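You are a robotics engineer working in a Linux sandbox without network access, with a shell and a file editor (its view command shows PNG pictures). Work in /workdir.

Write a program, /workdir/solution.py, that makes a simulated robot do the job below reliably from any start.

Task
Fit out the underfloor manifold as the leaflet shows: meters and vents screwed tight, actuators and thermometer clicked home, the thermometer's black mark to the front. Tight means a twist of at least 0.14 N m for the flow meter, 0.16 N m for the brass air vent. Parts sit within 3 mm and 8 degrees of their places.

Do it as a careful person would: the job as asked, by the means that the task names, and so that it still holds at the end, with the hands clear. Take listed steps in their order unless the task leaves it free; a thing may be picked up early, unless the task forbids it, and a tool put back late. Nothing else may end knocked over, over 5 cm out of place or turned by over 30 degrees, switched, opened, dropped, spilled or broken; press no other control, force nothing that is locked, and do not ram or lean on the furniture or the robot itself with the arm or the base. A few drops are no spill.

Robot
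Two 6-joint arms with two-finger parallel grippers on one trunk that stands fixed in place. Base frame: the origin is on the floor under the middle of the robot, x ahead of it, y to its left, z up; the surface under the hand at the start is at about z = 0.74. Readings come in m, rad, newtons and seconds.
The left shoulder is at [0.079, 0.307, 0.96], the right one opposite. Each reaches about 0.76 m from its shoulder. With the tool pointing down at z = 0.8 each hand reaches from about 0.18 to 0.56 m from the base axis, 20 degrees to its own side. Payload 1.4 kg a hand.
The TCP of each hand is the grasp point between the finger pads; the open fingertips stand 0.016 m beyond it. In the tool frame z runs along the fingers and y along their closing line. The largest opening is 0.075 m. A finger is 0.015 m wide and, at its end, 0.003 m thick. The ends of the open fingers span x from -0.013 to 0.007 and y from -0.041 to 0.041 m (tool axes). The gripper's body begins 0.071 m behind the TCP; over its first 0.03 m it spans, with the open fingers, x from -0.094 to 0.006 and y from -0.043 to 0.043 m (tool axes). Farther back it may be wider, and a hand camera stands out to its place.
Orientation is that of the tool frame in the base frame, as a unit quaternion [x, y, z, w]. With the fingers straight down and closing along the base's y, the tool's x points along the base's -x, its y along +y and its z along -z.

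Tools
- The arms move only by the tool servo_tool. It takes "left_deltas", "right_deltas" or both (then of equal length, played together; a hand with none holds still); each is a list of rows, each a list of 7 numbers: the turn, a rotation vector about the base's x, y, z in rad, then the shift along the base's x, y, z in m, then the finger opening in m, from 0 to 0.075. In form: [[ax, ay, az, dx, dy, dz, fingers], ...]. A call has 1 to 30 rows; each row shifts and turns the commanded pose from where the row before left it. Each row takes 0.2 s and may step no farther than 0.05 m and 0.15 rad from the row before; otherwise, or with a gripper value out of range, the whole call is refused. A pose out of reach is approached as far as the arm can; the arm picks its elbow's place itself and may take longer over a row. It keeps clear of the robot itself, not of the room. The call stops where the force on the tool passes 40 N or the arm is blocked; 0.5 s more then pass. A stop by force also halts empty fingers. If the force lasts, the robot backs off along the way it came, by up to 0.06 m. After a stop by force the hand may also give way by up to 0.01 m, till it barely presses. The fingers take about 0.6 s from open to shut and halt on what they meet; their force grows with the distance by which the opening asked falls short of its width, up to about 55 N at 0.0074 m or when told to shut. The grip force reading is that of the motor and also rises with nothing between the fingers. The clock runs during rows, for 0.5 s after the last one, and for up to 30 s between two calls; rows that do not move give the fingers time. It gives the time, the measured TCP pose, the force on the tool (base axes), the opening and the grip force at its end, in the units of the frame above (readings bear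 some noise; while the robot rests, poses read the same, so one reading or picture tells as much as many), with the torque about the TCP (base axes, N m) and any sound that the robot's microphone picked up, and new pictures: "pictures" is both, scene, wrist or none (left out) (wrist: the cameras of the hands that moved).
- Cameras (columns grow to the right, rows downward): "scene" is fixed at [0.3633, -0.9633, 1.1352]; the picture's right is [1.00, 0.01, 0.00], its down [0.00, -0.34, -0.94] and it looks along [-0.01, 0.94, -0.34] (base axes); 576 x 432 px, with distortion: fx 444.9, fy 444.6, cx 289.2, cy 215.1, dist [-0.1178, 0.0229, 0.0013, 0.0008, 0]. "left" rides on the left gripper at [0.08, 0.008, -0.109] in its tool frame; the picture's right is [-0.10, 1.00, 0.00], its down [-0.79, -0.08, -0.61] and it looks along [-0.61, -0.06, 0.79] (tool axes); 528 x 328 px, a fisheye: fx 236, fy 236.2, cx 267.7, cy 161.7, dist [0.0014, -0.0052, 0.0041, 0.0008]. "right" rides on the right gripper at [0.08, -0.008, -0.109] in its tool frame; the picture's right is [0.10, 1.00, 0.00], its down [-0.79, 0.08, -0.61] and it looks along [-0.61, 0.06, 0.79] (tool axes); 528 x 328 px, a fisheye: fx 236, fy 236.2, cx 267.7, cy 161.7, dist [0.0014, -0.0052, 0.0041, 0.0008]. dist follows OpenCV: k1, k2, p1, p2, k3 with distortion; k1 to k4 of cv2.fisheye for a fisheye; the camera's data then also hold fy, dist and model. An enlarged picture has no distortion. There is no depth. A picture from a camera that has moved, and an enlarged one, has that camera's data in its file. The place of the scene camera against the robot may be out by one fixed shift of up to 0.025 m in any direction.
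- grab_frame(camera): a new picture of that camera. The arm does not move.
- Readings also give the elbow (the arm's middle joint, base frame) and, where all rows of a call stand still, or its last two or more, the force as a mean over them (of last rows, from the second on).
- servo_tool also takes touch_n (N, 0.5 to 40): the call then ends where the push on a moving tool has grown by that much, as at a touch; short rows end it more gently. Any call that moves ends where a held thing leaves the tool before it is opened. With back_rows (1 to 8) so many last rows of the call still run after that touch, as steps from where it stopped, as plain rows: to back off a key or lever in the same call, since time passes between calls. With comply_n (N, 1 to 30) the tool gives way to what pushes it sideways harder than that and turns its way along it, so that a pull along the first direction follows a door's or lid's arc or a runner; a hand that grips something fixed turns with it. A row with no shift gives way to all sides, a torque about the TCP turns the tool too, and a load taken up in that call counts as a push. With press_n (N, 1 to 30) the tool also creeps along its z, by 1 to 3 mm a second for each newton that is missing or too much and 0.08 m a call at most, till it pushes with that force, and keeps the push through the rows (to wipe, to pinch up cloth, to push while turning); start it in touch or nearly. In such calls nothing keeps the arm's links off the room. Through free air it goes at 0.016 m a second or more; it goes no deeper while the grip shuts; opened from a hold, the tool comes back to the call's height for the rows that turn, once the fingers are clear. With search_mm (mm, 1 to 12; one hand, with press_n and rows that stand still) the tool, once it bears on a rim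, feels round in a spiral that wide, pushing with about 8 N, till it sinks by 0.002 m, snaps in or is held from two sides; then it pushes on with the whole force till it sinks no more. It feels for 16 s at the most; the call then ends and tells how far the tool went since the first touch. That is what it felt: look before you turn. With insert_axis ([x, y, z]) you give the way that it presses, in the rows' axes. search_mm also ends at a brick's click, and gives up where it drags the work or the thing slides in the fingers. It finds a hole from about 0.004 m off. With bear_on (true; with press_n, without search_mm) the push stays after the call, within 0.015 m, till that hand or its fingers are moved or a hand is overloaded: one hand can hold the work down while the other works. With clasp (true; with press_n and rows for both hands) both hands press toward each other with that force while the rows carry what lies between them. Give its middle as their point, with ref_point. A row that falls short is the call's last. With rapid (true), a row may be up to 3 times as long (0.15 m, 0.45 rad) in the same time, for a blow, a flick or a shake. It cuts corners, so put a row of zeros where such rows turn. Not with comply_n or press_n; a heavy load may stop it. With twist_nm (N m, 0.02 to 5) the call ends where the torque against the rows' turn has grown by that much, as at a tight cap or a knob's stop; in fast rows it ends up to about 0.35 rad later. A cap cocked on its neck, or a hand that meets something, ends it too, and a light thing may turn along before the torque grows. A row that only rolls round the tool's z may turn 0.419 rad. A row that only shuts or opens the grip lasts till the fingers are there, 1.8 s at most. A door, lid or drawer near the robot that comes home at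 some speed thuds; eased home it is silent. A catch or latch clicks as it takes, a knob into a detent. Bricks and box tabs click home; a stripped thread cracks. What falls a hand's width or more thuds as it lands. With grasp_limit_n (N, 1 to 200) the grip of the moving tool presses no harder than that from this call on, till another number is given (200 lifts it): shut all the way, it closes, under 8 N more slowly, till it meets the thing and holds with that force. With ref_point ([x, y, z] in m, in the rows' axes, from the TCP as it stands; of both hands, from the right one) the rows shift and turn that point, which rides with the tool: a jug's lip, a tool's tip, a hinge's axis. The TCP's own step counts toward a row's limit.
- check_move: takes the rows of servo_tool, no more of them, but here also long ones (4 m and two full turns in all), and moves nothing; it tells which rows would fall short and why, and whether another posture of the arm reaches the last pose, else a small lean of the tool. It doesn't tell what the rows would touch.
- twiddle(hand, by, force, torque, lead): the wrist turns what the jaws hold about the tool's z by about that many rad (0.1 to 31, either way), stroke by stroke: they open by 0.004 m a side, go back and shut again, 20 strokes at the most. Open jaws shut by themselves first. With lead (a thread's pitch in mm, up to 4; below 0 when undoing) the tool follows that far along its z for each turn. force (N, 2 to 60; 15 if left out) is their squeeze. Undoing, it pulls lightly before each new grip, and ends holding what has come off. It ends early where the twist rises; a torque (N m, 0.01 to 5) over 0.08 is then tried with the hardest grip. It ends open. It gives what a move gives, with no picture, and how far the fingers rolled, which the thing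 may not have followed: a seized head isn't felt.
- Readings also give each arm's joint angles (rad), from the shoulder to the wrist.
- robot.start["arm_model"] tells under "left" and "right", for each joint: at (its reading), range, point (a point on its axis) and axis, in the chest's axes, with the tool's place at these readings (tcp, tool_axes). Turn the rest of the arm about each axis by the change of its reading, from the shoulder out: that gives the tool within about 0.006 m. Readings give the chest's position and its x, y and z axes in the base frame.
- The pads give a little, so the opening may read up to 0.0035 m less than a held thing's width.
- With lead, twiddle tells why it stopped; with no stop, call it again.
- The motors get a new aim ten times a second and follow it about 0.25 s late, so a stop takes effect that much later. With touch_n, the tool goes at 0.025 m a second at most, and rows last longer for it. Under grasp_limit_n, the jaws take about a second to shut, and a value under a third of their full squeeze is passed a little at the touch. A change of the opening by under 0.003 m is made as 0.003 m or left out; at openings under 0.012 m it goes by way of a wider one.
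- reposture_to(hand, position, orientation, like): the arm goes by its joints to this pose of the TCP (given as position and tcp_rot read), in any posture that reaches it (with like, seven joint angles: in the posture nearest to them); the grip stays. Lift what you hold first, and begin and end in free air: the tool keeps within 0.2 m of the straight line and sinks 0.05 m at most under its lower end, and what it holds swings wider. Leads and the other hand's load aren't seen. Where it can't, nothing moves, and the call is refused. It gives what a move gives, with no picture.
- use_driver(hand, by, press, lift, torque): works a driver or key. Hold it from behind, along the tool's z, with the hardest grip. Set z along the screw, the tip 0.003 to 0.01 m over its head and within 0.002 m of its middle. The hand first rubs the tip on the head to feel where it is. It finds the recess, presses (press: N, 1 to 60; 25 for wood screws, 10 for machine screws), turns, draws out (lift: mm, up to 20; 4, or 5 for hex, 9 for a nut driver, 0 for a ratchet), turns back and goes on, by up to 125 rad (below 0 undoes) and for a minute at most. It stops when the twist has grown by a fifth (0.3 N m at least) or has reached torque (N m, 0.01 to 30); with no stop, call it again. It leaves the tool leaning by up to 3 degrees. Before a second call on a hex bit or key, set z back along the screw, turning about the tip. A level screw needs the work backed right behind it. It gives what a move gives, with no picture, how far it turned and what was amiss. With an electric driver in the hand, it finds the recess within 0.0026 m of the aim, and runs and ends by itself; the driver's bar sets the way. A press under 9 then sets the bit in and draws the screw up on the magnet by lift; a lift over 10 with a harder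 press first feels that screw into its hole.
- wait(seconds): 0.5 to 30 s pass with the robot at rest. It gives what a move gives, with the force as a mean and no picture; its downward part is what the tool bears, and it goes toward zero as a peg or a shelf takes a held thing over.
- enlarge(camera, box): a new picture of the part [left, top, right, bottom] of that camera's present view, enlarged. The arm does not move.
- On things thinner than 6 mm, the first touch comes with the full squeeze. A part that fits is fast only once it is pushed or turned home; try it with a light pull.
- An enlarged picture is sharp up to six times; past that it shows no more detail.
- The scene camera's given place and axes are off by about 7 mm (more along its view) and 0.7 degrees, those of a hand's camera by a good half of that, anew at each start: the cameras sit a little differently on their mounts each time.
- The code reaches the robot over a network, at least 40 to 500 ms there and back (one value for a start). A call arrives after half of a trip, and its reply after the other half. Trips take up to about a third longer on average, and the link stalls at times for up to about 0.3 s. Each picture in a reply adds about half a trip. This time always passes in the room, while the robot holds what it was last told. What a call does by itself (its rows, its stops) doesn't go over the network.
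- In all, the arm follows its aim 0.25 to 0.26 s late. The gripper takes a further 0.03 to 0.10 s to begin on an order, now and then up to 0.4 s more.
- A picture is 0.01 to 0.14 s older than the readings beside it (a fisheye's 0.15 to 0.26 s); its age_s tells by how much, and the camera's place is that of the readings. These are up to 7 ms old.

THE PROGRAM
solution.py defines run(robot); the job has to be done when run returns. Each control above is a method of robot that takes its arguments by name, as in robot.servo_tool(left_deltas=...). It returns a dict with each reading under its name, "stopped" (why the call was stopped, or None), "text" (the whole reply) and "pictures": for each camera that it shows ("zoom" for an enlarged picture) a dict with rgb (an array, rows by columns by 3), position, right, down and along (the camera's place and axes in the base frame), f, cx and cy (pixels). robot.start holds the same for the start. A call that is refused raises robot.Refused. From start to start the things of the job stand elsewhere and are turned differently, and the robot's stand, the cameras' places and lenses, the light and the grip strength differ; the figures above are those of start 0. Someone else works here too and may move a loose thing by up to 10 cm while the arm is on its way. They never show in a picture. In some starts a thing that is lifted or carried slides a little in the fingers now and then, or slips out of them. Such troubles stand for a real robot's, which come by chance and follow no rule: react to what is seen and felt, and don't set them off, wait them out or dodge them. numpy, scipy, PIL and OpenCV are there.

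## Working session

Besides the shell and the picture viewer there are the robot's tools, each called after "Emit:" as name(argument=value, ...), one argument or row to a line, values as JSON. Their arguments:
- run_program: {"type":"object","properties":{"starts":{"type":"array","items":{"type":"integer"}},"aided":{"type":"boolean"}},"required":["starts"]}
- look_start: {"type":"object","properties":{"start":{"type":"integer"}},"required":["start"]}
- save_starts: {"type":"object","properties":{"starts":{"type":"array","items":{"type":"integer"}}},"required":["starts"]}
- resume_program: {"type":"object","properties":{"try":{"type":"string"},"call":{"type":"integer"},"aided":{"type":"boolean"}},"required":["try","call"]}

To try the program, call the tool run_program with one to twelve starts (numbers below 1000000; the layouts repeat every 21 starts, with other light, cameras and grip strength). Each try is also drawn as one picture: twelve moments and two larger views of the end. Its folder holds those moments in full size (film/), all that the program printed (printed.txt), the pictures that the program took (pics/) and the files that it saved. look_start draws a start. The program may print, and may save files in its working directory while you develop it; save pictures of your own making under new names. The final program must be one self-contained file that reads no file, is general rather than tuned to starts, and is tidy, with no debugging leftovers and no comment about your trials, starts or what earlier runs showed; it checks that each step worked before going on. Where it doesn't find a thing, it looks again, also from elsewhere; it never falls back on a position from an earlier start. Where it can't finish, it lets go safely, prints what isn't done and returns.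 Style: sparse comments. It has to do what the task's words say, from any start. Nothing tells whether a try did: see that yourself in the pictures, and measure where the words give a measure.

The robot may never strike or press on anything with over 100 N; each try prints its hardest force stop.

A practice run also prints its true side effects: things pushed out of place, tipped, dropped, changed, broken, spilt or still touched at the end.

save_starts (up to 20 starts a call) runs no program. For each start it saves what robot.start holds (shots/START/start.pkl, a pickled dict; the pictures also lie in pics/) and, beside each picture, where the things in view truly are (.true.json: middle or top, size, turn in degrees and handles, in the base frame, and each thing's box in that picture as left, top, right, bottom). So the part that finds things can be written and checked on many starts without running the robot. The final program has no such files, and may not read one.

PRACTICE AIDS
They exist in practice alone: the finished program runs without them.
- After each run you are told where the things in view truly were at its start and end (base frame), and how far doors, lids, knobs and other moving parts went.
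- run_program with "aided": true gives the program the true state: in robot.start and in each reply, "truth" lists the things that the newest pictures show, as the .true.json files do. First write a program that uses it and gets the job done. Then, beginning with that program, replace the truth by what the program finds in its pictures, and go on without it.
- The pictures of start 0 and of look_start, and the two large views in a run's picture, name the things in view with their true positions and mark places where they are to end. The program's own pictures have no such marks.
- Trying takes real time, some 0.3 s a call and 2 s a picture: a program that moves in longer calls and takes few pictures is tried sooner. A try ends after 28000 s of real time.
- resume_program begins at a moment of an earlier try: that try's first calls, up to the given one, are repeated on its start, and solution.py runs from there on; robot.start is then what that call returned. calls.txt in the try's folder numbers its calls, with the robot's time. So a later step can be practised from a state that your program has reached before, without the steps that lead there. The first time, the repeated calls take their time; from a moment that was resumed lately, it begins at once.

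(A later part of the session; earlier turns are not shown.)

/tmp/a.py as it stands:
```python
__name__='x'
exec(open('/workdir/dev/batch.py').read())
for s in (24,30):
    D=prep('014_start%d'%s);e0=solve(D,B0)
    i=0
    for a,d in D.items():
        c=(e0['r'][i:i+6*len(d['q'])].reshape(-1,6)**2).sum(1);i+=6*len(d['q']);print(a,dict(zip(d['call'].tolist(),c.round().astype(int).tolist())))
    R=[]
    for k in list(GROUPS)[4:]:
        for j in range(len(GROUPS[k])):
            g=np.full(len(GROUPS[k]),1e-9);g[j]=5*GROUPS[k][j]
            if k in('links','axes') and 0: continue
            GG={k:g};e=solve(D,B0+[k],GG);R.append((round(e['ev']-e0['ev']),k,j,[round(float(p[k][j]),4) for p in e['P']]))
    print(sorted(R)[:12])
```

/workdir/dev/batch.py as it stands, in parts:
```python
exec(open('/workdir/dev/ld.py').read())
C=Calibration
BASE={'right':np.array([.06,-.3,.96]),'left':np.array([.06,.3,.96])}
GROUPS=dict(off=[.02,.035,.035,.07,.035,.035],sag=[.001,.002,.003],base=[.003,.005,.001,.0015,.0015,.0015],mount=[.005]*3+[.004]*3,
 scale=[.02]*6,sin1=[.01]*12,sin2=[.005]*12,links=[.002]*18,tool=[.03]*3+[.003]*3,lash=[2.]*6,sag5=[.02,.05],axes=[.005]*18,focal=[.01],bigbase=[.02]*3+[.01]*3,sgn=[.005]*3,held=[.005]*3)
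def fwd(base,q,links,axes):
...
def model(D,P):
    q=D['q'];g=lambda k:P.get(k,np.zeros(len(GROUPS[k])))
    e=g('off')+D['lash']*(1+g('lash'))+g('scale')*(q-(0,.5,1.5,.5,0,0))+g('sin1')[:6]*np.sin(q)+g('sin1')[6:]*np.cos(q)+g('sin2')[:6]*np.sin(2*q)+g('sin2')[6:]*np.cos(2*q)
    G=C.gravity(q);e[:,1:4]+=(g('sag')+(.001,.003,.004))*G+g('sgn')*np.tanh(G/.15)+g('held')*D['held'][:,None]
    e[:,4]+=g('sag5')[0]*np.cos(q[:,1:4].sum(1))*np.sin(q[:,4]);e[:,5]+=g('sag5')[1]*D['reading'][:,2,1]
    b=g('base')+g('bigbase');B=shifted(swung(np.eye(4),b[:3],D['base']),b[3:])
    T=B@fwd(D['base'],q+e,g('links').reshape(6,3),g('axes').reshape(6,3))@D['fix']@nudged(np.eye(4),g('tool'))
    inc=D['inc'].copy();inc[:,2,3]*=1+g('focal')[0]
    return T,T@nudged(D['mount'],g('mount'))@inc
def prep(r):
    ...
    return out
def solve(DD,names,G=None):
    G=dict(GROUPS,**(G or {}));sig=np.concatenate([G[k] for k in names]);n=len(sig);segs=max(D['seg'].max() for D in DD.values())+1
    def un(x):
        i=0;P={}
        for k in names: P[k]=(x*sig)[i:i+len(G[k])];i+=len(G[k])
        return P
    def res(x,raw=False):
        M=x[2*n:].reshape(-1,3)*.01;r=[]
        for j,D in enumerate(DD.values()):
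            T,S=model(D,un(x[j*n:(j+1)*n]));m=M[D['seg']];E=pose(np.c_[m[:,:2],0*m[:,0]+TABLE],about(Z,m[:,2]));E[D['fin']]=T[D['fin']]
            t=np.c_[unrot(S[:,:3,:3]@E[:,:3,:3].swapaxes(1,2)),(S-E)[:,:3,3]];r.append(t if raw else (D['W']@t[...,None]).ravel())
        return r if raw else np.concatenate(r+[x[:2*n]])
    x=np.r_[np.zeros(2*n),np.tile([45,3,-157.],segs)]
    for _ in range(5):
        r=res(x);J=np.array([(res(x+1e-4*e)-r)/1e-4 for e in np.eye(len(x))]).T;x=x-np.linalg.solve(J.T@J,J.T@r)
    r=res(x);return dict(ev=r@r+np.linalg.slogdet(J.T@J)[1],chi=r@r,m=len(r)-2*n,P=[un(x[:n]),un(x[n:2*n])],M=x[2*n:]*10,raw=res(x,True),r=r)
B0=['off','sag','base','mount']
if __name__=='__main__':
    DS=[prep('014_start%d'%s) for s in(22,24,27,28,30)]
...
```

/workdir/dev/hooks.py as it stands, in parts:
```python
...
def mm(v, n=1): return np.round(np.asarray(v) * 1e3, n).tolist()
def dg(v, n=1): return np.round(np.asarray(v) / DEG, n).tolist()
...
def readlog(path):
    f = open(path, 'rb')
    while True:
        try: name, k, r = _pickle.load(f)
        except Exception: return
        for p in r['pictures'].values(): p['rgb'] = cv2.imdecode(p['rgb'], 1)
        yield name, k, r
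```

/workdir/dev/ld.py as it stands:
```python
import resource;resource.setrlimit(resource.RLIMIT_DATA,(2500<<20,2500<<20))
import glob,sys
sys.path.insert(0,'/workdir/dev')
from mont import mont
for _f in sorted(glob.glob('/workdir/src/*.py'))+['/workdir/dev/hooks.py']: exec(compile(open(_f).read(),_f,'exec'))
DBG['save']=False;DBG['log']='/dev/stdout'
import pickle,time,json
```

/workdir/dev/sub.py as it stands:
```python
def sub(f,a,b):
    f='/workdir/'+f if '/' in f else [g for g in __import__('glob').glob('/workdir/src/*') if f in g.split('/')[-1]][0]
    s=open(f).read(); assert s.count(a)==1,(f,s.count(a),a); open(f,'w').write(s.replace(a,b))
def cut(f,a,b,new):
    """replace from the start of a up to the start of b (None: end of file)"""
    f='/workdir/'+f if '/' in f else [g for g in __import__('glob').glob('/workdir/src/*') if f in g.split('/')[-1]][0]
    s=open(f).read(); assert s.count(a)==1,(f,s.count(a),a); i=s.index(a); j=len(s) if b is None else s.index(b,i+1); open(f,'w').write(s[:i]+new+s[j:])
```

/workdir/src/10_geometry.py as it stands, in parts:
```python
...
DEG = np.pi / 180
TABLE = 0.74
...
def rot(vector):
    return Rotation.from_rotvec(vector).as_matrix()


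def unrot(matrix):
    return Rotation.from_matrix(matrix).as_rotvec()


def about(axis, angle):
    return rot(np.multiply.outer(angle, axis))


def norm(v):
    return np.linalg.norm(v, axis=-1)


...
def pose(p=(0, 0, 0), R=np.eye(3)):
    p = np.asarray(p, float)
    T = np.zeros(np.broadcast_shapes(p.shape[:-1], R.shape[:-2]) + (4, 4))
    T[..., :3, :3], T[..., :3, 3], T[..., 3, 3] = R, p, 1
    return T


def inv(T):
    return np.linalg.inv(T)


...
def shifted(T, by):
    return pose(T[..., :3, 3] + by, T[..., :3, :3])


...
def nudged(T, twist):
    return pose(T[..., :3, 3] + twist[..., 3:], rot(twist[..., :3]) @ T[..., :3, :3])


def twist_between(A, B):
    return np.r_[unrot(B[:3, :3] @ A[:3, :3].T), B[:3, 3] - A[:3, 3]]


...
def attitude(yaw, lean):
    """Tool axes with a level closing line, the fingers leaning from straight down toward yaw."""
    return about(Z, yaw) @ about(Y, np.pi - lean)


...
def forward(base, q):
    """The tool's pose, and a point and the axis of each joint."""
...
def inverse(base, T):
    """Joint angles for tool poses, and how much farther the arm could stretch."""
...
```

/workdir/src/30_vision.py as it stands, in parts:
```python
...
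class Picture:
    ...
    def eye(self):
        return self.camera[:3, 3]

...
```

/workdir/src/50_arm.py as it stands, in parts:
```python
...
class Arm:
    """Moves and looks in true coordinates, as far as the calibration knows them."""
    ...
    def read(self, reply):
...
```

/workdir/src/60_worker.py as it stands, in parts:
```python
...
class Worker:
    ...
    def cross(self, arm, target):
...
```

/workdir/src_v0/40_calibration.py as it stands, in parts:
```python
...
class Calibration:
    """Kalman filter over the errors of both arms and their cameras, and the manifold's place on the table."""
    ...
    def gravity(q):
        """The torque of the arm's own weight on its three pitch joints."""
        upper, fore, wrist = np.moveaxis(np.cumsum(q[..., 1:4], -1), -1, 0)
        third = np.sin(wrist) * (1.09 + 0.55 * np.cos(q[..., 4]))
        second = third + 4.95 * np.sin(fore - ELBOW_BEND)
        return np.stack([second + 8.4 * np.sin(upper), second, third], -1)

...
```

```bash
cd /workdir && sed -i "s/if __name__=='__main__':/if sys.argv[0].endswith('batch.py'):/" dev/batch.py && sed -i 1d /tmp/a.py && OMP_NUM_THREADS=1 timeout 570 python /tmp/a.py
```

```text
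right {4: 0, 5: 1, 8: 1, 18: 1, 83: 1, 101: 1, 179: 1, 206: 0, 211: 1, 243: 1, 265: 3, 470: 6, 541: 5, 583: 1, 688: 2}
left {32: 2, 33: 4, 37: 47, 117: 18, 143: 4, 288: 16, 306: 11, 364: 10, 382: 2, 408: 6, 414: 25, 417: 12, 420: 18, 430: 9, 436: 16, 439: 11, 442: 19, 452: 13, 457: 12, 460: 11, 463: 20, 563: 36, 665: 13}
[(-131, 'axes', 6, [-0.0009, -0.0336]), (-128, 'links', 5, [-0.0014, 0.0139]), (-50, 'sin2', 8, [0.004, -0.0234]), (-48, 'sin1', 2, [-0.0121, 0.0701]), (-46, 'links', 0, [-0.0021, 0.0115]), (-45, 'sin2', 6, [0.0011, 0.0125]), (-43, 'sin1', 6, [0.0032, 0.0373]), (-38, 'scale', 2, [-0.0057, 0.034]), (-37, 'axes', 8, [0.0004, -0.0224]), (-37, 'links', 8, [-0.0015, 0.009]), (-37, 'sin1', 8, [0.0062, -0.0372]), (-28, 'links', 9, [0.0004, -0.0085])]
right {4: 6, 5: 10, 8: 19, 19: 4, 31: 6, 38: 21, 177: 5, 193: 3, 210: 2, 226: 2, 242: 3, 257: 0, 307: 43, 336: 4, 500: 10, 565: 29, 604: 4, 669: 5, 709: 3, 776: 3, 820: 3, 867: 5, 910: 33, 966: 3, 1078: 2}
left {53: 0, 54: 6, 57: 1, 63: 1, 75: 0, 79: 1, 82: 1, 340: 4, 358: 2, 376: 3, 394: 2, 460: 5, 478: 1, 584: 2, 688: 1, 795: 0, 871: 1, 887: 2, 894: 1, 987: 3, 1013: 1, 1016: 1, 1031: 2, 1056: 6}
[(-66, 'links', 5, [-0.0089, -0.0007]), (-45, 'sin1', 2, [-0.0721, -0.007]), (-45, 'sin2', 8, [0.0231, 0.0019]), (-30, 'links', 2, [-0.0124, -0.0035]), (-29, 'links', 0, [-0.0104, -0.0004]), (-29, 'links', 14, [0.0074, 0.0016]), (-29, 'links', 17, [0.0074, 0.0016]), (-28, 'scale', 2, [-0.0218, -0.0005]), (-28, 'tool', 5, [0.0074, 0.0016]), (-27, 'sin1', 8, [0.0224, 0.0004]), (-25, 'bigbase', 5, [-0.013, -0.0036]), (-21, 'axes', 6, [-0.011, 0.0005])]
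```

```bash
cd /workdir && cat > /tmp/a.py <<'EOF'
exec(open('/workdir/dev/batch.py').read())
st=next(readlog('/workdir/runs/014_start24/log.pkl'))[2]
print(st['arm_model']['left'])
for s in (22,24,27,28,30):
    D=prep('014_start%d'%s);e0=solve(D,B0)
    g=np.full(18,1e-9);g[[3,4,5]]=.02;h=np.full(18,1e-9);h[[6,8]]=.04
    e=solve(D,B0+['links','axes'],dict(links=g,axes=h));print(s,round(e0['chi']),round(e['chi']),e['m'],e['M'][:2].round(),[(mm(p['links'][3:6]),dg(p['axes'][[6,8]]),dg(p['off'])) for p in e['P']])
EOF
OMP_NUM_THREADS=1 timeout 570 python /tmp/a.py
```

```text
{'at': [0.46618, 0.14207, 0.0, 1.64969, 1.35717, 1.56259, 0.45605], 'range': [[-2.58309, 3.01942], [-1.53589, 2.05949], [0.0, 0.0], [0.03491, 3.05433], [-1.53589, 1.53589], [0.03491, 3.10669], [-2.05949, 2.05949]], 'point': [[0.06, 0.3, -0.0409], [0.0779, 0.291, 0.0], [0.0779, 0.291, 0.0], [0.1113, 0.2742, 0.2613], [0.3365, 0.1608, 0.2662], [0.3714, 0.1433, 0.1919], [0.3357, 0.1609, 0.1569]], 'axis': [[0.0, 0.0, -1.0], [0.4495, 0.8933, 0.0], [0.0, 0.0, 0.0], [0.4495, 0.8933, 0.0], [0.4495, 0.8933, 0.0], [0.8933, -0.4495, -0.0073], [0.0102, 0.004, 0.9999]], 'slides': [False, False, False, False, False, False, False], 'tcp': [0.2904, 0.1609, 0.0263], 'tool_axes': [[-0.9999, 0.0102, 0.0101], [0.0101, 0.9999, -0.0041], [-0.0102, -0.004, -0.9999]]}
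22 194 175 486 [538.  41.] [([-1.6, 0.9, 0.0], [0.1, -0.2], [1.8, -0.4, -0.3, -1.9, 0.1, 0.2]), ([1.3, 3.3, -2.7], [-0.1, 0.1], [0.5, -0.4, -0.5, 2.5, 1.3, 2.0])]
24 398 162 228 [511.  68.] [([-0.8, -0.7, -1.8], [-0.0, -0.0], [-1.2, -0.6, -0.6, -2.4, 0.5, 2.9]), ([-11.2, 2.3, 10.9], [-1.4, -0.8], [-1.5, -0.1, 0.4, -7.6, 2.6, -1.7])]
27 50 48 180 [452. 122.] [([-3.0, 0.6, -0.1], [-0.2, -0.1], [1.8, -0.5, -0.4, -2.4, -1.3, -4.3]), ([3.4, 0.1, -0.6], [0.0, 0.1], [1.2, 0.1, -0.1, 1.6, -1.8, 2.1])]
28 94 89 282 [561.  32.] [([0.4, 2.7, -0.4], [-0.2, -0.1], [0.7, -0.2, -0.2, -0.5, -1.9, 4.7]), ([-1.0, 0.7, -0.6], [-0.0, 0.1], [-0.9, -0.4, -0.3, -0.2, 2.3, 1.4])]
30 318 195 294 [593.  -9.] [([7.1, -0.5, -9.7], [-0.7, -0.1], [-0.4, -1.3, -1.7, 6.6, -0.2, -1.8]), ([1.2, 2.0, -1.6], [-0.0, 0.2], [-1.1, -0.4, -0.5, 3.8, -1.0, 0.6])]
```

```bash
cd /workdir && cat > /tmp/a.py <<'EOF'
exec(open('/workdir/dev/batch.py').read())
TR={24:[(.494,.077,-94),(.418,.055,-96)],30:[(.61,0,-90),(.459,-.011,-96)],22:[(.541,.026,-92),(.436,.051,-90)]}
for s,a in ((24,'left'),(30,'right')):
    DD=prep('014_start%d'%s);e=solve(DD,B0);D=DD[a];P=e['P'][a=='left'];print(s,a,'fix',mm(np.abs(D['fix'][:,:3,3]).max(0)))
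    for i in np.flatnonzero(~D['fin'])[:22]:
        m=TR[s][D['seg'][i]];T=pose((*m[:2],TABLE),about(Z,m[2]*DEG))@inv(D['inc'][i])@inv(nudged(D['mount'],P['mount']))
        t=twist_between(D['reading'][i],T)
        print(D['call'][i],dg(D['q'][i],0),dg(inverse(D['base'],T)[0]-D['q'][i]),mm(t[3:],0),mm(norm(t[3:]),0),dg(norm(t[:3])))
EOF
OMP_NUM_THREADS=1 timeout 570 python /tmp/a.py | sed 's/\.0\([],]\)/\1/g; s/, /,/g'
```

```text
24 left fix [1.7,2.4,0.6]
33 [-32,21,75,73,11,-48] [-1.7,-4.3,4.8,-5.3,1,-3.5] [-3,-10,6] 12.0 5.6
37 [-13,45,39,84,0,1] [0,-6.7,11.5,-10.1,1.2,-2.5] [6,1,3] 7.0 6.2
117 [-50,47,75,57,-6,41] [-2.5,-3.6,6.3,-8.6,1.4,-4.8] [-9,-16,-1] 19.0 6.1
143 [-56,40,90,49,-1,6] [-2.7,-2.7,4.5,-6.9,1.2,-4.9] [-10,-18,-2] 21.0 5.9
288 [-21,51,49,78,-0,1] [-0.5,-5.6,9.9,-9.8,1.3,-2.2] [6,-4,-1] 7.0 6.1
306 [-22,46,52,78,-2,9] [-0.4,-5,8.6,-8.6,1.2,-2.2] [4,-3,-1] 5.0 5.5
364 [-23,48,50,86,-11,84] [-0.6,-4.9,8.3,-7.8,1.3,-2.4] [4,-3,1] 5.0 5.1
382 [-28,45,60,66,4,-19] [-1,-4.9,8.3,-8.4,0.9,-2.6] [0,-8,1] 8.0 5.4
408 [-50,23,74,79,10,-46] [-2.4,-3.7,4.6,-5.8,0.9,-3.6] [-6,-14,2] 16.0 5.5
414 [-5,47,41,68,-38,50] [0.2,-4.1,7.2,-7.3,0.9,-1.8] [6,4,5] 8.0 3.8
417 [7,22,75,77,-14,51] [0.1,-4.3,5.7,-5.9,0.7,-0.9] [0,3,1] 3.0 4.5
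420 [-27,33,61,73,-24,53] [-1.3,-5.3,8,-7.6,1.3,-2.7] [-4,-6,4] 9.0 4.3
430 [-50,23,75,78,10,-46] [-2.5,-4.3,5.2,-6,1.3,-3.8] [-8,-13,2] 15.0 5.8
436 [-5,46,43,67,-38,50] [0.2,-4.4,7.5,-7.4,1,-1.6] [5,3,5] 8.0 3.9
439 [6,23,75,78,-14,51] [0.1,-4.6,6,-6,0.7,-0.8] [-0,3,2] 3.0 4.7
442 [-27,33,60,73,-24,53] [-1.4,-5.4,8,-7.6,1.3,-2.7] [-5,-6,4] 9.0 4.3
452 [-50,23,74,79,10,-46] [-2.5,-4.2,5.3,-6,1.1,-3.7] [-8,-14,2] 16.0 5.8
457 [-5,45,45,66,-38,50] [0.1,-4.4,7.4,-7.3,0.9,-1.6] [4,3,5] 7.0 3.8
460 [6,23,74,78,-14,51] [0.1,-4.5,6,-5.9,0.7,-0.8] [-0,3,2] 3.0 4.7
463 [-27,33,61,73,-25,53] [-1.4,-5.7,8.3,-7.8,1.4,-2.8] [-5,-6,4] 9.0 4.5
563 [-33,54,45,72,-6,18] [-0.5,-5.5,10,-9.7,1.4,-2.6] [5,-6,1] 7.0 5.7
665 [-39,51,51,62,-5,13] [-0.9,-4.9,8.9,-9,1.4,-3] [0,-8,3] 8.0 5.3
30 right fix [2,1.7,1.4]
5 [32,21,75,73,-11,48] [-0.7,3.9,-3.4,4.4,-1.6,-2.8] [0,-12,-10] 15.0 6.1
8 [32,23,74,48,1,2] [-0.6,4.5,-4.9,6,-1.4,-3] [3,-12,-16] 20.0 6.3
19 [13,2,98,59,1,2] [0.4,3.9,-2.7,3.9,-1.6,-1.9] [-2,-5,-10] 11.0 5.7
31 [32,-14,111,67,-10,51] [-1.6,3.8,-1.1,2.3,-1.1,-3.7] [1,-13,-11] 17.0 6.2
38 [13,44,39,76,0,3] [0.5,14.5,-25.7,18.2,-1.1,-1.9] [-9,-3,-11] 14.0 7.4
177 [25,39,89,45,1,-62] [-0.6,4.3,-6.6,7.7,-1.3,-2.8] [2,-10,-2] 10.0 6.0
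193 [-16,33,107,36,1,1] [1.5,3.8,-6,7.5,-0.8,-0.8] [-1,6,1] 6.0 5.8
210 [6,30,98,32,3,-6] [0.4,4.6,-6.4,7.4,-1.4,-1.6] [-2,-3,-7] 8.0 5.9
226 [0,36,98,26,1,1] [0.8,4.5,-6.8,7.7,-1.1,-1.5] [-2,0,-7] 8.0 6.0
242 [5,27,109,31,-2,21] [0.2,4.6,-6.3,7,-1,-1.8] [-1,-3,-4] 5.0 5.9
257 [-2,29,112,27,1,0] [0.8,4.3,-6,7.1,-1.3,-1.3] [-1,0,-4] 4.0 5.9
307 [30,55,43,52,-5,15] [0.1,7,-10.9,10.8,-1.1,-2.4] [-10,-11,-19] 24.0 7.6
336 [38,15,98,35,-10,23] [2.8,7.1,-8.1,8.5,-2.8,1] [-5,14,-15] 21.0 7.0Traceback (most recent call last):
  File "/tmp/a.py", line 6, in <module>
    m=TR[s][D['seg'][i]];T=pose((*m[:2],TABLE),about(Z,m[2]*DEG))@inv(D['inc'][i])@inv(nudged(D['mount'],P['mount']))
      ~~~~~^^^^^^^^^^^^^
IndexError: list index out of range
```

```bash
cd /workdir && cat > /tmp/e.py <<'EOF'
exec(open('/workdir/dev/sub.py').read())
sub('dev/batch.py',"held=[.005]*3)","held=[.005]*3,rotoff=[.02,1e-9,1e-9,.05,.03,1e-9],k=[.5],shift=[.02]*3,cap=[1.],prad=[.01,.01],pscale=[.02]*3)")
sub('dev/batch.py',"    inc=D['inc'].copy()","""    ax=forward(D['base'],q)[2];T[:,:3,:3]=rot((ax*g('rotoff')[:,None]).sum(1))@T[:,:3,:3]
    d=(T-D['reading'])[:,:3,3]*(1+g('k'))
    if 'cap' in P: c=.015*np.exp(P['cap'][0]);d=d*(c*np.tanh(norm(d)/c)/norm(d))[:,None]
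    T[:,:3,3]=D['reading'][:,:3,3]+d+g('shift')+about(Z,q[:,0])@np.r_[g('prad'),0]+g('pscale')*(T[:,:3,3]-(.4,0,.9))
    inc=D['inc'].copy()""")
sub('dev/batch.py',"def solve(DD,names,G=None):","def solve(DD,names,G=None,tr=None):")
sub('dev/batch.py',"np.concatenate(r+[x[:2*n]])","np.concatenate(r+[x[:2*n]]+([((M[[0,-1]]-np.array(tr)*(1,1,DEG))/(.0005,.0005,.005)).ravel()] if tr else []))")
sub('dev/batch.py',"B0=[","TR={24:[(.494,.077,-94),(.418,.055,-96)],30:[(.61,0,-90),(.459,-.011,-96)],22:[(.541,.026,-92),(.436,.051,-90)],27:[(.455,.118,-91),(.435,.072,-91)],28:[(.562,.028,-90),(.44,.016,-92)]}\nB0=[")
EOF
python /tmp/e.py; cat > /tmp/a.py <<'EOF'
exec(open('/workdir/dev/batch.py').read())
S=(22,24,27,28,30);DS=[prep('014_start%d'%s) for s in S]
for ex in ([],['shift'],['rotoff'],['k'],['cap'],['shift','rotoff'],['shift','k'],['shift','cap'],['shift','prad'],['shift','pscale'],['shift','tool'],['shift','links'],['shift','axes']):
    E=[solve(D,B0+ex,tr=TR[s]) for s,D in zip(S,DS)];print(ex,[round(e['chi']) for e in E],[round(e['ev']) for e in E],flush=True)
    if ex==['shift']:
        for e in E: print('   ',[(mm(p['shift'],0),dg(p['off'])) for p in e['P']])
EOF
OMP_NUM_THREADS=1 timeout 570 python /tmp/a.py | sed 's/\.0\([],]\)/\1/g; s/, /,/g'
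```

```text
[] [249,554,66,101,458] [458,735,239,291,664]
['shift'] [185,386,49,96,286] [422,594,248,313,518]
    [([-7,1,-0],[-0.1,-0.5,-0,-1.9,0,0.3]),([12,1,-6],[-0.9,-0.1,-1,3,1.4,2.1])]
    [([-9,-4,0],[-0,-0.4,-0.3,-2.5,0.4,3]),([-21,1,11],[0.1,-1.2,1.2,-7.2,0.9,-1.6])]
    [([-6,3,-0],[0.8,-0.8,0,-2.4,-1.5,-4.3]),([7,3,-1],[0.2,0.7,-0.6,1.5,-1.8,2])]
    [([-0,-1,-2],[0.7,-0.1,-0.4,-0.3,-2,4.8]),([2,-2,-2],[-1,-0.7,-0.1,-0.1,2.4,1.4])]
    [([20,0,-12],[0.5,0.3,-2.5,6.9,-0.8,-1.9]),([14,3,-4],[-0.2,-0.3,-0.6,3.9,-0.9,0.8])]
['rotoff'] [241,503,65,99,441] [474,703,253,309,666]
['k'] [239,433,65,100,431] [457,632,244,297,650]
['cap'] [257,606,69,101,475] [467,787,241,291,682]
['shift','rotoff'] [178,345,48,93,256] [439,571,262,329,507]
['shift','k'] [183,336,49,95,278] [427,555,253,319,521]
['shift','cap'] [184,457,50,96,298] [423,666,248,313,532]
['shift','prad'] [179,320,48,95,252] [434,542,259,326,499]
['shift','pscale'] [177,231,48,95,228] [436,456,262,330,479]
['shift','tool'] [176,365,45,86,262] [451,603,270,336,528]
['shift','links'] [171,264,47,87,218] [448,497,264,332,480]
['shift','axes'] [167,254,41,85,242] [430,477,253,322,495]
```

```bash
cd /workdir && cat > /tmp/e.py <<'EOF'
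exec(open('/workdir/dev/sub.py').read())
sub('dev/batch.py',"pscale=[.02]*3)","pscale=[.02]*3,aff=[.03]*9)")
sub('dev/batch.py',"+g('pscale')*(T[:,:3,3]-(.4,0,.9))","+g('pscale')*(T[:,:3,3]-(.4,0,.9))+(T[:,:3,3]-(.4,D['base'][1],.9))@g('aff').reshape(3,3).T")
EOF
python /tmp/e.py; cat > /tmp/a.py <<'EOF'
exec(open('/workdir/dev/batch.py').read())
S=(22,24,27,28,30);DS=[prep('014_start%d'%s) for s in S]
for ex in (['shift','aff'],['shift','aff','rotoff'],['shift','aff','links'],['shift','aff','sin1']):
    E=[solve(D,B0+ex,tr=TR[s]) for s,D in zip(S,DS)];print(ex,[round(e['chi']) for e in E],[round(e['ev']) for e in E],flush=True)
    if len(ex)==2:
        for e in E:
          for p in e['P']: print('   ',mm(p['shift'],0),dg(p['off']),mm(p['aff'].reshape(3,3),0))
EOF
OMP_NUM_THREADS=1 timeout 570 python /tmp/a.py | sed 's/\.0\([],]\)/\1/g; s/, /,/g'
```

```text
['shift','aff'] [166,190,43,88,195] [478,457,295,366,487]
    [-8,1,-1] [-0,-0.6,-0.2,-1.8,-0,0.4] [[2,3,5],[-6,-1,4],[-3,1,3]]
    [12,2,-6] [-1.1,-0,-1.1,3.1,1.3,1.9] [[-6,-6,6],[4,-1,8],[-6,1,-5]]
    [-9,-3,-2] [-0.1,-0.6,-0.7,-2.1,0.4,2.9] [[2,0,9],[2,-2,4],[1,-0,-1]]
    [-14,-0,2] [-0.3,-3.1,3.1,-6.8,1.5,-2.2] [[42,-1,-12],[34,12,-3],[-18,7,32]]
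    [-6,2,-1] [0.9,-1.2,-0.3,-1.8,-1.6,-4.2] [[-2,3,10],[-0,2,7],[2,-9,3]]
    [8,3,-2] [0.2,0.5,-0.6,1.7,-1.6,2] [[-3,2,-1],[-1,3,-10],[0,4,2]]
    [0,0,-5] [0.5,-0.4,-0.7,-0,-2,4.6] [[4,-6,6],[5,1,7],[-1,3,8]]
    [3,-3,-4] [-0.8,-1,-0.2,0.4,2.4,1.6] [[0,3,9],[-7,3,-3],[-5,6,1]]
    [19,1,-20] [0.5,-0.7,-3.7,8.8,-0.8,-2.1] [[-30,14,27],[16,-6,20],[3,-4,-19]]
    [15,3,-5] [-0.2,-0.4,-0.8,4.3,-0.9,0.8] [[1,-0,5],[-2,2,-3],[-1,6,-3]]
['shift','aff','rotoff'] [164,186,41,88,194] [490,464,303,376,497]
['shift','aff','links'] [158,169,42,83,176] [498,452,304,379,487]
['shift','aff','sin1'] [158,179,39,85,179] [507,468,309,389,497]
```

```bash
cd /workdir && cat > /tmp/e.py <<'EOF'
exec(open('/workdir/dev/sub.py').read())
sub('dev/batch.py',"aff=[.03]*9)","aff=[.03]*9,rcap=[.1,1.],ik=[.02]*3,lin=[1.])")
sub('dev/batch.py',"    inc=D['inc'].copy()","""    if 'rcap' in P:
        r=unrot(T[:,:3,:3]@D['reading'][:,:3,:3].swapaxes(1,2));f=np.minimum(1,6*DEG*(1+P['rcap'][0])/norm(r))[:,None]
        T=nudged(D['reading'],np.c_[r*f,(T-D['reading'])[:,:3,3]*(1+(f-1)*P['rcap'][1])])
    inc=D['inc'].copy()""")
sub('dev/batch.py',"    e=g('off')+","""    if 'ik' in P:
        T0,pts,ax=forward(D['base'],q);J=np.concatenate([ax,np.cross(ax,T0[:,None,:3,3]-pts)],2).swapaxes(1,2)
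        q=q+np.linalg.solve(J,np.r_[0,0,0,P['ik']]);D=dict(D,fix=inv(forward(D['base'],q)[0])@shifted(D['reading'],P['ik']))
    e=g('off')+""")
sub('dev/batch.py',"    ax=forward(D['base'],q)[2];","""    if 'lin' in P:
        T0,pts,ax=forward(D['base'],q);L=nudged(T0,(np.concatenate([ax,np.cross(ax,T0[:,None,:3,3]-pts)],2)*e[...,None]).sum(1));N=forward(D['base'],q+e)[0]
        T=nudged(T,P['lin'][0]*np.c_[unrot(L[:,:3,:3]@N[:,:3,:3].swapaxes(1,2)),(L-N)[:,:3,3]])
    ax=forward(D['base'],q)[2];""")
sub('dev/batch.py',"lin=[1.])","lin=[1.],nofix=[1.])")
sub('dev/batch.py',"@D['fix']@","@shifted(D['fix'],g('nofix')[0]*D['fix'][:,:3,3])@")
EOF
python /tmp/e.py; cat > /tmp/a.py <<'EOF'
exec(open('/workdir/dev/batch.py').read())
S=(22,24,27,28,30);DS=[prep('014_start%d'%s) for s in S]
for ex in (['shift','rcap'],['ik'],['shift','ik'],['shift','lin'],['shift','nofix']):
    E=[solve(D,B0+ex,tr=TR[s]) for s,D in zip(S,DS)];print(ex,[round(e['chi']) for e in E],[round(e['ev']) for e in E],flush=True)
    print([p[ex[-1]].round(3).tolist() for e in E for p in e['P']])
EOF
OMP_NUM_THREADS=1 timeout 570 python /tmp/a.py | sed 's/\.0\([],]\)/\1/g; s/, /,/g'
```

```text
['shift','rcap'] [185,386,49,96,292] [422,594,248,313,528]
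[[0,0],[0,0],[0,0],[0,0],[0,0],[0,0],[0,0],[0,0],[0.207,-1.53],[0,0]]
['ik'] [188,394,51,96,294] [425,603,249,314,526]
[[-0.007,0.001,-0],[0.012,0.001,-0.006],[-0.008,-0.004,0.001],[-0.019,0.001,0.009],[-0.005,0.003,0],[0.007,0.003,-0.002],[-0,-0.001,-0.002],[0.002,-0.002,-0.002],[0.018,0.002,-0.012],[0.015,0.003,-0.004]]
['shift','ik'] [183,468,49,96,293] [426,683,252,318,532]
[[-0.006,0.012,-0.004],[-0.009,-0,-0.002],[-0.005,-0,-0.002],[0.044,-0.019,0.022],[0,0.003,0.001],[-0.005,-0.004,-0.001],[0.001,0.001,-0],[0,-0,0.001],[-0.025,0.018,-0.015],[-0.001,-0,-0]]
['shift','lin'] [185,383,49,96,285] [423,591,248,314,519]
[[0.108],[-0.147],[0.283],[1.621],[0.003],[0.11],[-0.221],[0.164],[0.262],[0.299]]
['shift','nofix'] [184,381,49,92,285] [429,594,251,314,523]
[[-0.087],[-0.135],[-0.011],[-0.667],[-0.325],[-0.1],[-0.317],[-0.478],[-0.139],[-0.154]]
```

```bash
cd /workdir && cat > /tmp/a.py <<'EOF'
exec(open('/workdir/dev/batch.py').read())
for s in (22,24,27,28,30):
    DD=prep('014_start%d'%s)
    for a,D in DD.items():
        f=(D['reading']-forward(D['base'],D['q'])[0])[:,:3,3];print(s,a,mm(f.mean(0)),mm(f.std(0)))
for s,a in ((24,'left'),(30,'right')):
    DD=prep('014_start%d'%s);e=solve(DD,B0+['shift'],tr=TR[s]);D=DD[a];raw=e['raw'][a=='left']
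    for i in np.argsort(D['q'][:,2]):
        if not D['fin'][i] and D['call'][i] not in range(425,470): R=about(Z,-D['q'][i,0]);print(D['call'][i],dg(D['q'][i],0),mm(R@raw[i,3:],0),dg(R@raw[i,:3]))
EOF
OMP_NUM_THREADS=1 timeout 570 python /tmp/a.py | sed 's/\.0\([],]\)/\1/g; s/, /,/g'
```

```text
22 right [-0.2,0,0] [0.6,0.5,0.4]
22 left [-0,-0.1,-0.2] [0.7,0.6,0.3]
24 right [-0.2,-0,0.2] [0.7,0.7,0.4]
24 left [-0.1,-0,-0.1] [0.5,0.5,0.3]
27 right [-0.3,0.1,-0] [0.6,0.5,0.5]
27 left [0.1,0.3,0.3] [0.6,0.4,0.4]
28 right [-0.2,-0.3,0.1] [0.6,0.5,0.4]
28 left [-0.2,0.1,-0] [0.7,0.5,0.4]
30 right [-0.4,-0,0.1] [0.7,0.5,0.3]
30 left [-0.2,0.2,-0.5] [0.7,0.5,0.4]
37 [-13,45,39,84,0,1] [-7,-5,-0] [-0.1,0.5,-0.7]
414 [-5,47,41,68,-38,50] [-4,-2,-1] [0.1,-0.4,-0.5]
563 [-33,54,45,72,-6,18] [-5,-6,-0] [-0.3,0.5,-0.5]
288 [-21,51,49,78,-0,1] [-6,-3,-0] [-0.3,0.8,-0.2]
364 [-23,48,50,86,-11,84] [-3,-3,-0] [-0.4,0.1,-0.1]
665 [-39,51,51,62,-5,13] [-1,-3,-0] [-0.2,0.2,-0.5]
306 [-22,46,52,78,-2,9] [-3,-3,-0] [-0.2,0.2,-0.2]
382 [-28,45,60,66,4,-19] [-1,1,-0] [0,0.1,-0.3]
420 [-27,33,61,73,-24,53] [6,2,0] [-0,-0.2,0.3]
408 [-50,23,74,79,10,-46] [3,2,1] [0,-0.1,0.2]
417 [7,22,75,77,-14,51] [7,2,1] [-0,-0.4,0.6]
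33 [-32,21,75,73,11,-48] [2,2,-1] [0.1,-0.2,0.2]
117 [-50,47,75,57,-6,41] [-3,3,-0] [-0.3,0.7,-0]
143 [-56,40,90,49,-1,6] [-2,1,1] [-0.4,0.2,-0.2]
38 [13,44,39,76,0,3] [7,-3,3] [-0.2,-1.2,-0.2]
307 [30,55,43,52,-5,15] [7,-6,4] [-0.4,-0.8,-0.1]
910 [18,45,48,77,1,2] [6,-4,1] [-0.2,-0.5,-0.2]
669 [32,47,48,63,-14,49] [3,-2,0] [-0.2,-0.6,-0.1]
776 [24,43,56,65,13,-47] [1,-1,1] [0,-0,-0.1]
565 [41,45,57,48,-27,51] [-2,5,0] [0,-0.1,0.1]
604 [30,42,58,56,7,-14] [2,-2,1] [-0.1,-0.4,-0.2]
1078 [30,39,58,55,4,-6] [-1,-0,-0] [0,0.2,-0.1]
709 [25,40,60,61,9,-30] [1,-2,0] [-0,-0.2,-0.2]
966 [14,36,66,74,-4,109] [-3,1,0] [-0.1,0.3,0.2]
500 [35,34,74,30,1,2] [-3,2,-2] [0,0.1,-0.1]
8 [32,23,74,48,1,2] [-6,5,-2] [0.3,0.4,0.1]
5 [32,21,75,73,-11,48] [-6,4,0] [0.3,0.6,0.1]
820 [25,27,83,64,1,2] [-2,1,-0] [0.1,0.2,0]
177 [25,39,89,45,1,-62] [1,1,-3] [-0.1,0,-0.1]
210 [6,30,98,32,3,-6] [-1,0,-2] [0.1,0.1,-0]
226 [0,36,98,26,1,1] [-1,1,-1] [0,0.1,0.2]
336 [38,15,98,35,-10,23] [-0,1,0] [-0.2,-0.3,0.1]
19 [13,2,98,59,1,2] [-5,1,1] [0.3,0.4,-0]
867 [18,17,101,57,1,98] [-2,0,-0] [-0.2,0.1,0.1]
193 [-16,33,107,36,1,1] [2,1,-2] [0.1,-0.1,0]
242 [5,27,109,31,-2,21] [-1,2,-1] [0,0,0.2]
31 [32,-14,111,67,-10,51] [-4,4,2] [0.1,0.1,0.1]
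257 [-2,29,112,27,1,0] [1,1,-1] [0.1,-0.1,0.1]
```

```bash
cd /workdir && cat > /tmp/e.py <<'EOF'
exec(open('/workdir/dev/sub.py').read())
sub('dev/batch.py',"nofix=[1.])","nofix=[1.],jk=[.02]*3,jcap=[.5],damp=[.7],fade=[.5,.5,.5])")
sub('dev/batch.py',"    e=g('off')+","""    if 'jk' in P:
        T0,pts,ax=forward(D['base'],q);J=np.concatenate([ax,np.cross(ax,T0[:,None,:3,3]-pts)],2).swapaxes(1,2)
        lam=.03*np.exp(P['damp'][0]) if 'damp' in P else 0
        dq=(J.swapaxes(1,2)@np.linalg.solve(J@J.swapaxes(1,2)+lam**2*np.eye(6),np.r_[0,0,0,P['jk']])[...,None])[...,0]
        if 'jcap' in P: c=.15*np.exp(P['jcap'][0]);m=np.abs(dq).max(1)+1e-9;dq*=((1+(m/c)**6)**(-1/6))[:,None]
        q=q+dq
    e=g('off')+""")
sub('dev/batch.py',"+d+g('shift')+","+d+g('shift')*(1+g('fade')[0]*(q[:,2:3]-1.2).clip(-9,0)+g('fade')[1]*(q[:,2:3]-1.2).clip(0)+g('fade')[2]*(q[:,1:2]-.5))+")
EOF
python /tmp/e.py; cat > /tmp/a.py <<'EOF'
exec(open('/workdir/dev/batch.py').read())
S=(22,24,27,28,30);DS=[prep('014_start%d'%s) for s in S]
for ex in (['jk'],['jk','jcap'],['jk','damp'],['shift','fade']):
    E=[solve(D,B0+ex,tr=TR[s]) for s,D in zip(S,DS)];print(ex,[round(e['chi']) for e in E],[round(e['ev']) for e in E],flush=True)
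    print([p[ex[-1]].round(3).tolist() for e in E for p in e['P']])
print([dg(D['q'][:,2].min(),0) for DD in DS for D in DD.values()])
EOF
OMP_NUM_THREADS=1 timeout 570 python /tmp/a.py | sed 's/\.0\([],]\)/\1/g; s/, /,/g'
```

```text
['jk'] [183,418,50,96,243] [421,627,248,314,476]
[[-0.008,0.002,-0],[0.013,0.001,-0.004],[-0.009,-0.003,0.001],[-0.015,-0.001,0.016],[-0.005,0.003,0],[0.007,0.002,-0.002],[-0,-0.001,-0.002],[0.002,-0.002,-0.002],[0.027,0.002,-0.006],[0.015,0.003,-0.002]]
['jk','jcap'] [182,143,50,96,149] [422,358,249,314,390]
[[0.012],[0.032],[0.091],[0.085],[0],[0.053],[-0],[-0.006],[0.047],[-0.108]]
['jk','damp'] [186,288,51,97,233] [425,500,250,314,468]
[[-0.579],[-0.486],[-0.585],[0.695],[0.027],[-0.504],[-0.108],[-0.226],[0.316],[-0.552]]
['shift','fade'] [176,138,48,95,170] [431,362,253,316,422]
[[-0.185,-0.005,0.157],[-0.035,-0.178,-0.239],[0.112,-0.014,0.178],[1.007,-0.222,-0.019],[0,-0.103,-0.014],[0.265,0.168,0.134],[0.056,-0.032,0.036],[0.285,-0.233,0.084],[0.907,0.231,0.062],[0.238,-0.018,0.032]]
[33,34,41,39,69,33,41,30,39,41]
```

```bash
cd /workdir && sed -i 's|dq\*=((1+(m/c)\*\*6)\*\*(-1/6))|dq*=((1+(m/c)**30)**(-1/30))|' dev/batch.py; cat > /tmp/a.py <<'EOF'
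exec(open('/workdir/dev/batch.py').read())
S=(22,24,27,28,30);DS=[prep('014_start%d'%s) for s in S]
GROUPS['jcap']=[.1]
for ex in (B0+['jk','jcap'],['off','sag','mount','jk','jcap']):
    E=[solve(D,ex,tr=TR[s]) for s,D in zip(S,DS)];print(ex,[round(e['chi']) for e in E],[round(e['ev']) for e in E],flush=True)
for s,e in zip(S,E):
    st=next(readlog('/workdir/runs/014_start%d/log.pkl'%s))[2]
    for a,p in zip(BASE,e['P']):
        R=type('R',(),dict(start=st));arm=Arm(R,a,Calibration());q=arm.q
        d=(forward(arm.base,q+p['off'])[0]-forward(arm.base,q)[0])[:3,3]
        print(s,a,dg(q,0),'off',dg(p['off']),'sag',mm(p['sag']+(.001,.003,.004)),'c',mm(p['jk']),'-Jd',mm(-d),'cap %.3f'%(.15*np.exp(p['jcap'][0])),'mount',mm(p['mount'],0))
EOF
OMP_NUM_THREADS=1 timeout 570 python /tmp/a.py | sed 's/\.0\([],]\)/\1/g; s/, /,/g'
```

```text
['off','sag','base','mount','jk','jcap'] [182,137,50,96,147] [422,351,248,314,387]
['off','sag','mount','jk','jcap'] [228,150,95,130,197] [460,359,290,343,430]
22 right [-30,4,99,76,-1,-30] off [-0.2,-1,0,-1.9,-0.1,0.2] sag [1.6,1.3,4.8] c [-7.9,2,0.1] -Jd [-5.7,4.7,-3.2] cap 0.150 mount [-7,-0,-1,3,2,-6]
22 left [-27,8,94,77,0,-26] off [-0.9,-0.7,-0.9,2.8,1.4,2.2] sag [1,2.7,5.7] c [12.6,0.6,-3.9] -Jd [7.9,-5.5,-7.7] cap 0.157 mount [5,-1,1,3,1,-1]
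24 right [44,17,84,79,-0,43] off [0,-0.9,-0.2,-2.8,0.2,2.8] sag [1.6,2.9,3.5] c [-8.1,-3.4,2.6] -Jd [-8.3,-11.1,-4.7] cap 0.150 mount [3,-3,-0,-4,0,-8]
24 left [-27,8,94,78,-1,-26] off [0.2,-0.6,-0.9,-4.8,1.3,-1.8] sag [1,2.4,6.5] c [-24.9,-1.9,1.2] -Jd [-23.2,7.7,-3.4] cap 0.158 mount [5,6,0,3,-0,-2]
27 right [30,14,88,78,-1,29] off [1,-1.2,0.2,-2.5,-1.7,-4.3] sag [1.4,3,3.5] c [-4.6,2.4,0.9] -Jd [-7.8,-1.6,-3.4] cap 0.150 mount [-2,-5,2,-4,-5,0]
27 left [35,4,99,77,1,34] off [0.3,0.3,-0.7,1.8,-1.5,2.1] sag [0.3,2.4,4.2] c [7.8,1,-0.4] -Jd [2.3,3.7,-1.9] cap 0.154 mount [-2,-3,2,2,1,0]
28 right [28,10,92,78,1,27] off [0.6,-0.9,-0.4,-0.4,-2.4,4.6] sag [1.1,2.6,4.7] c [-0.3,1,-1.6] -Jd [-4.4,-1.4,-4.8] cap 0.150 mount [-3,-0,2,1,-4,-2]
28 left [32,4,100,76,0,32] off [-0.9,-1,-0.2,-0.2,2.5,1.5] sag [1.2,2.7,2.7] c [1.8,-3.1,-1.4] -Jd [0.5,-4.5,-5.9] cap 0.150 mount [2,-0,-1,-0,3,-9]
30 right [-39,4,100,76,-1,-39] off [0.8,-0.5,-0.9,4.2,-1.2,-2.1] sag [1.5,5.9,6] c [24.6,-1.8,1.1] -Jd [10.7,-7.3,-8.9] cap 0.165 mount [-0,-0,-1,0,-0,-3]
30 left [-33,19,80,80,-0,-32] off [0.1,-0.7,-0.6,3.6,-0.6,0.9] sag [1.6,3.2,1.8] c [13.4,-0.7,-0.6] -Jd [11.8,-6.7,-8.5] cap 0.142 mount [5,-1,-1,-4,1,7]
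```

```bash
cd /workdir && cat > /tmp/e.py <<'EOF'
exec(open('/workdir/dev/sub.py').read())
sub('dev/batch.py',"        lam=.03","""        if REF is not None:
            er=g('off')+0;er[1:4]+=KAP*(g('sag')+(.001,.003,.004))*C.gravity(REF);Tr,pr,ar=forward(D['base'],REF)
            P=dict(P,jk=P['jk']-(er@np.cross(ar,Tr[:3,3]-pr) if LIN else (forward(D['base'],REF+er)[0]-Tr)[:3,3]))
        lam=.03""")
sub('dev/batch.py',"C=Calibration\n","C=Calibration;REF=None;KAP=1;LIN=1\n")
EOF
python /tmp/e.py; cat > /tmp/a.py <<'EOF'
exec(open('/workdir/dev/batch.py').read())
S=(22,24,27,28,30);DS=[prep('014_start%d'%s) for s in S]
GROUPS.update(jcap=[.05],jk=[.001]*3,off=[.012,.015,.012,.05,.04,.045])
ex=B0+['jk','jcap']
def t(tag):
    E=[solve(D,ex,tr=TR[s]) for s,D in zip(S,DS)];print(tag,[round(e['chi']) for e in E],round(sum(e['ev'] for e in E)),flush=True);return E
t('none')
for out,up,lean in ((.25,.04,0),(.2,.04,0),(.33,.04,0),(.25,-.1,0),(.25,.04,15),(.25,.04,-10)):
  for KAP,LIN in ((1,1),(0,1),(1,0))[:3 if (out,up,lean)==(.25,.04,0) else 1]:
    REF=inverse(BASE['left'],pose(BASE['left']+(out,0,up),attitude(0,lean*DEG)))[0];t((out,up,lean,KAP,LIN))
REF=None;GROUPS['jk']=[.012,.003,.003];t('free')
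EOF
OMP_NUM_THREADS=1 timeout 570 python /tmp/a.py | sed 's/\.0\([],]\)/\1/g; s/, /,/g'
```

```text
none [236,528,66,99,450] 2304
(0.25,0.04,0,1,1) [193,144,55,101,154] 1574
(0.25,0.04,0,0,1) [188,141,53,98,161] 1577
(0.25,0.04,0,1,0) [192,143,55,101,154] 1572
(0.2,0.04,0,1,1) [193,144,55,101,155] 1575
(0.33,0.04,0,1,1) [194,146,58,103,154] 1582
(0.25,-0.1,0,1,1) [192,140,55,100,154] 1571
(0.25,0.04,15,1,1) [201,150,59,101,176] 1614
(0.25,0.04,-10,1,1) [192,156,56,102,160] 1593
free [187,144,52,97,153] 1622
```

```bash
cd /workdir && cat > /tmp/a.py <<'EOF'
exec(open('/workdir/dev/batch.py').read())
S=(22,24,27,28,30);DS=[prep('014_start%d'%s) for s in S]
GROUPS.update(jcap=[.05],jk=[1e-6]*3,off=[.012,.015,.012,.05,.04,.045])
ex=B0+['jk','jcap'];KAP=0;REF=inverse(BASE['left'],pose(BASE['left']+(.25,0,0),attitude(0,0)))[0];print(REF)
E=[solve(D,ex,tr=TR[s]) for s,D in zip(S,DS)]
for k in ex[:4]+['jcap']:
    a=np.array([p[k] for e in E for p in e['P']]);print(k,mm(a.mean(0)),mm(a.std(0)))
for s,D in zip(S,DS): e=solve(D,ex);print(s,round(e['chi']),e['m'],(e['M'][:2]-np.array(TR[s][0][:2])*1e3).round(1))
for k in ('lash','tool','sag5','sgn','held','scale','focal'):
    F=[solve(D,ex+[k],tr=TR[s]) for s,D in zip(S,DS)];a=np.array([p[k] for e in F for p in e['P']]);print(k,[round(f['chi']-e['chi']) for e,f in zip(E,F)],a.mean(0).round(4),a.std(0).round(4))
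EOF
OMP_NUM_THREADS=1 timeout 570 python /tmp/a.py | sed 's/\.0\([],]\)/\1/g; s/, /,/g'
```

```text
[0.     0.0864 1.8147 1.2405 0.     0.    ]
off [0.3,-4.2,1.3,0.3,-2.7,11.3] [9.5,4.9,6.1,50.4,24.5,44.5]
sag [0,-1.9,0.1] [0.2,0.4,1.3]
base [-1.2,-9,-0,0.9,0.3,-0.3] [2.6,3.4,0.2,0.9,0.8,0.6]
mount [0.4,-0.2,0.1,-0.2,-0.1,-2.3] [3.9,2.9,1.4,2.9,2.5,4.5]
jcap [-2.1] [5.3]
22 184 486 [-1.4 -0.9]
24 134 228 [ 1.  -1.7]
27 47 180 [-3.1 -0.1]
28 92 282 [-2.5 -0.9]
30 161 294 [-1.   1.5]
lash [-19,-6,-2,-9,-33] [-0.5382  0.      0.      0.     -0.4093 -0.3959] [0.5083 0.     0.     0.     0.3319 0.4111]
tool [-8,-13,-3,-8,-15] [ 0.0004  0.0001  0.0012 -0.0002  0.0002  0.0008] [0.0029 0.003  0.0149 0.0005 0.0007 0.001 ]
sag5 [-1,-2,-1,-5,-10] [-0.0055  0.0056] [0.0066 0.0193]
sgn [-1,-2,-1,-1,-2] [-0.0005 -0.002  -0.0004] [0.0017 0.0007 0.0013]
held [-1,-6,-1,-1,-2] [ 0.     -0.     -0.0005] [0.0013 0.0007 0.0014]
scale [-8,-7,-5,-4,-22] [ 0.0007  0.0006 -0.001   0.0004  0.0052  0.0017] [0.0011 0.0036 0.0028 0.0028 0.006  0.0015]
focal [-1,-1,0,-1,-1] [0.0001] [0.0019]
```

```bash
cd /workdir && cat > /tmp/a.py <<'EOF'
exec(open('/workdir/dev/batch.py').read())
S=(22,24,27,28,30);DS=[prep('014_start%d'%s) for s in S]
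for DD in DS:
    for D in DD.values(): D['lash']*=.55
GROUPS.update(jcap=[.05],jk=[1e-6]*3,off=[.012,.01,.01,.05,.04,.045])
ex=B0+['jk','jcap']
for KAP,out,up,jk in ((0,.25,0,1e-6),(1,.25,0,1e-6),(1,.25,.05,1e-6),(0,.25,0,.004),(1,.25,0,.004)):
  REF=inverse(BASE['left'],pose(BASE['left']+(out,0,up),attitude(0,0)))[0];GROUPS['jk']=[jk]*3
  E=[solve(D,ex,tr=TR[s]) for s,D in zip(S,DS)];print(KAP,out,up,jk,[round(e['chi']) for e in E],round(sum(e['ev'] for e in E)))
  for k in ex[:3]+['jk']:
    a=np.array([p[k] for e in E for p in e['P']]);print('  ',k,mm(a.mean(0)),mm(a.std(0)))
EOF
OMP_NUM_THREADS=1 timeout 570 python /tmp/a.py | sed 's/\.0\([],]\)/\1/g; s/, /,/g'
```

```text
0 0.25 0 1e-06 [176,142,53,95,145] 1531
   off [0.2,-3.5,1.1,-0.3,-2.7,11.2] [9.2,3.9,5.9,50.6,24.7,44.3]
   sag [-0,-1.8,-0] [0.2,0.4,1.4]
   base [-1.2,-9.4,-0,0.9,0.3,-0.3] [2.6,3.3,0.2,0.9,0.9,0.6]
   jk [0,-0,0] [0,0,0]
1 0.25 0 1e-06 [186,150,57,98,141] 1541
   off [0.1,-4,-5.2,-0,-2.7,11] [9.4,4.3,4.6,49.6,24.6,44.4]
   sag [0,-1,0.1] [0.2,0.7,1.3]
   base [-1.1,-7.6,0,-0,0.4,-1.8] [2.9,3.1,0.3,1.1,1,0.6]
   jk [-0,0,-0] [0,0,0]
1 0.25 0.05 1e-06 [186,153,57,98,140] 1542
   off [-0.1,-4,-4.8,-0.4,-2.8,11] [9.4,4.3,4.5,49.8,24.6,44.4]
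   sag [0,-0.9,-0] [0.2,0.6,1.3]
   base [-1.2,-7.6,0,0.2,0.4,-1.9] [2.9,3.1,0.3,1.2,1,0.6]
   jk [-0,0,-0] [0,0,0]
0 0.25 0 0.004 [171,139,50,91,131] 1553
   off [0.2,-3.2,-2,-0.9,-2.8,11] [9.7,4,3.3,49.9,24.8,44.6]
   sag [-0,-1.1,0] [0.2,0.4,1.4]
   base [-1,-9.2,0,0.3,0.3,-0.2] [2.4,3,0.1,0.5,0.5,0.4]
   jk [1.8,-0,0.5] [1.4,1.4,1.2]
1 0.25 0 0.004 [172,139,50,92,128] 1551
   off [0.3,-3.4,-3.4,-1.2,-2.8,10.9] [9.7,4,2.8,49.7,24.8,44.6]
   sag [-0,-0.8,0] [0.2,0.6,1.4]
   base [-1,-8.8,0,0.1,0.2,-0.5] [2.4,3,0.1,0.5,0.5,0.3]
   jk [-0.4,0,-2.2] [1.2,1.4,0.8]
```

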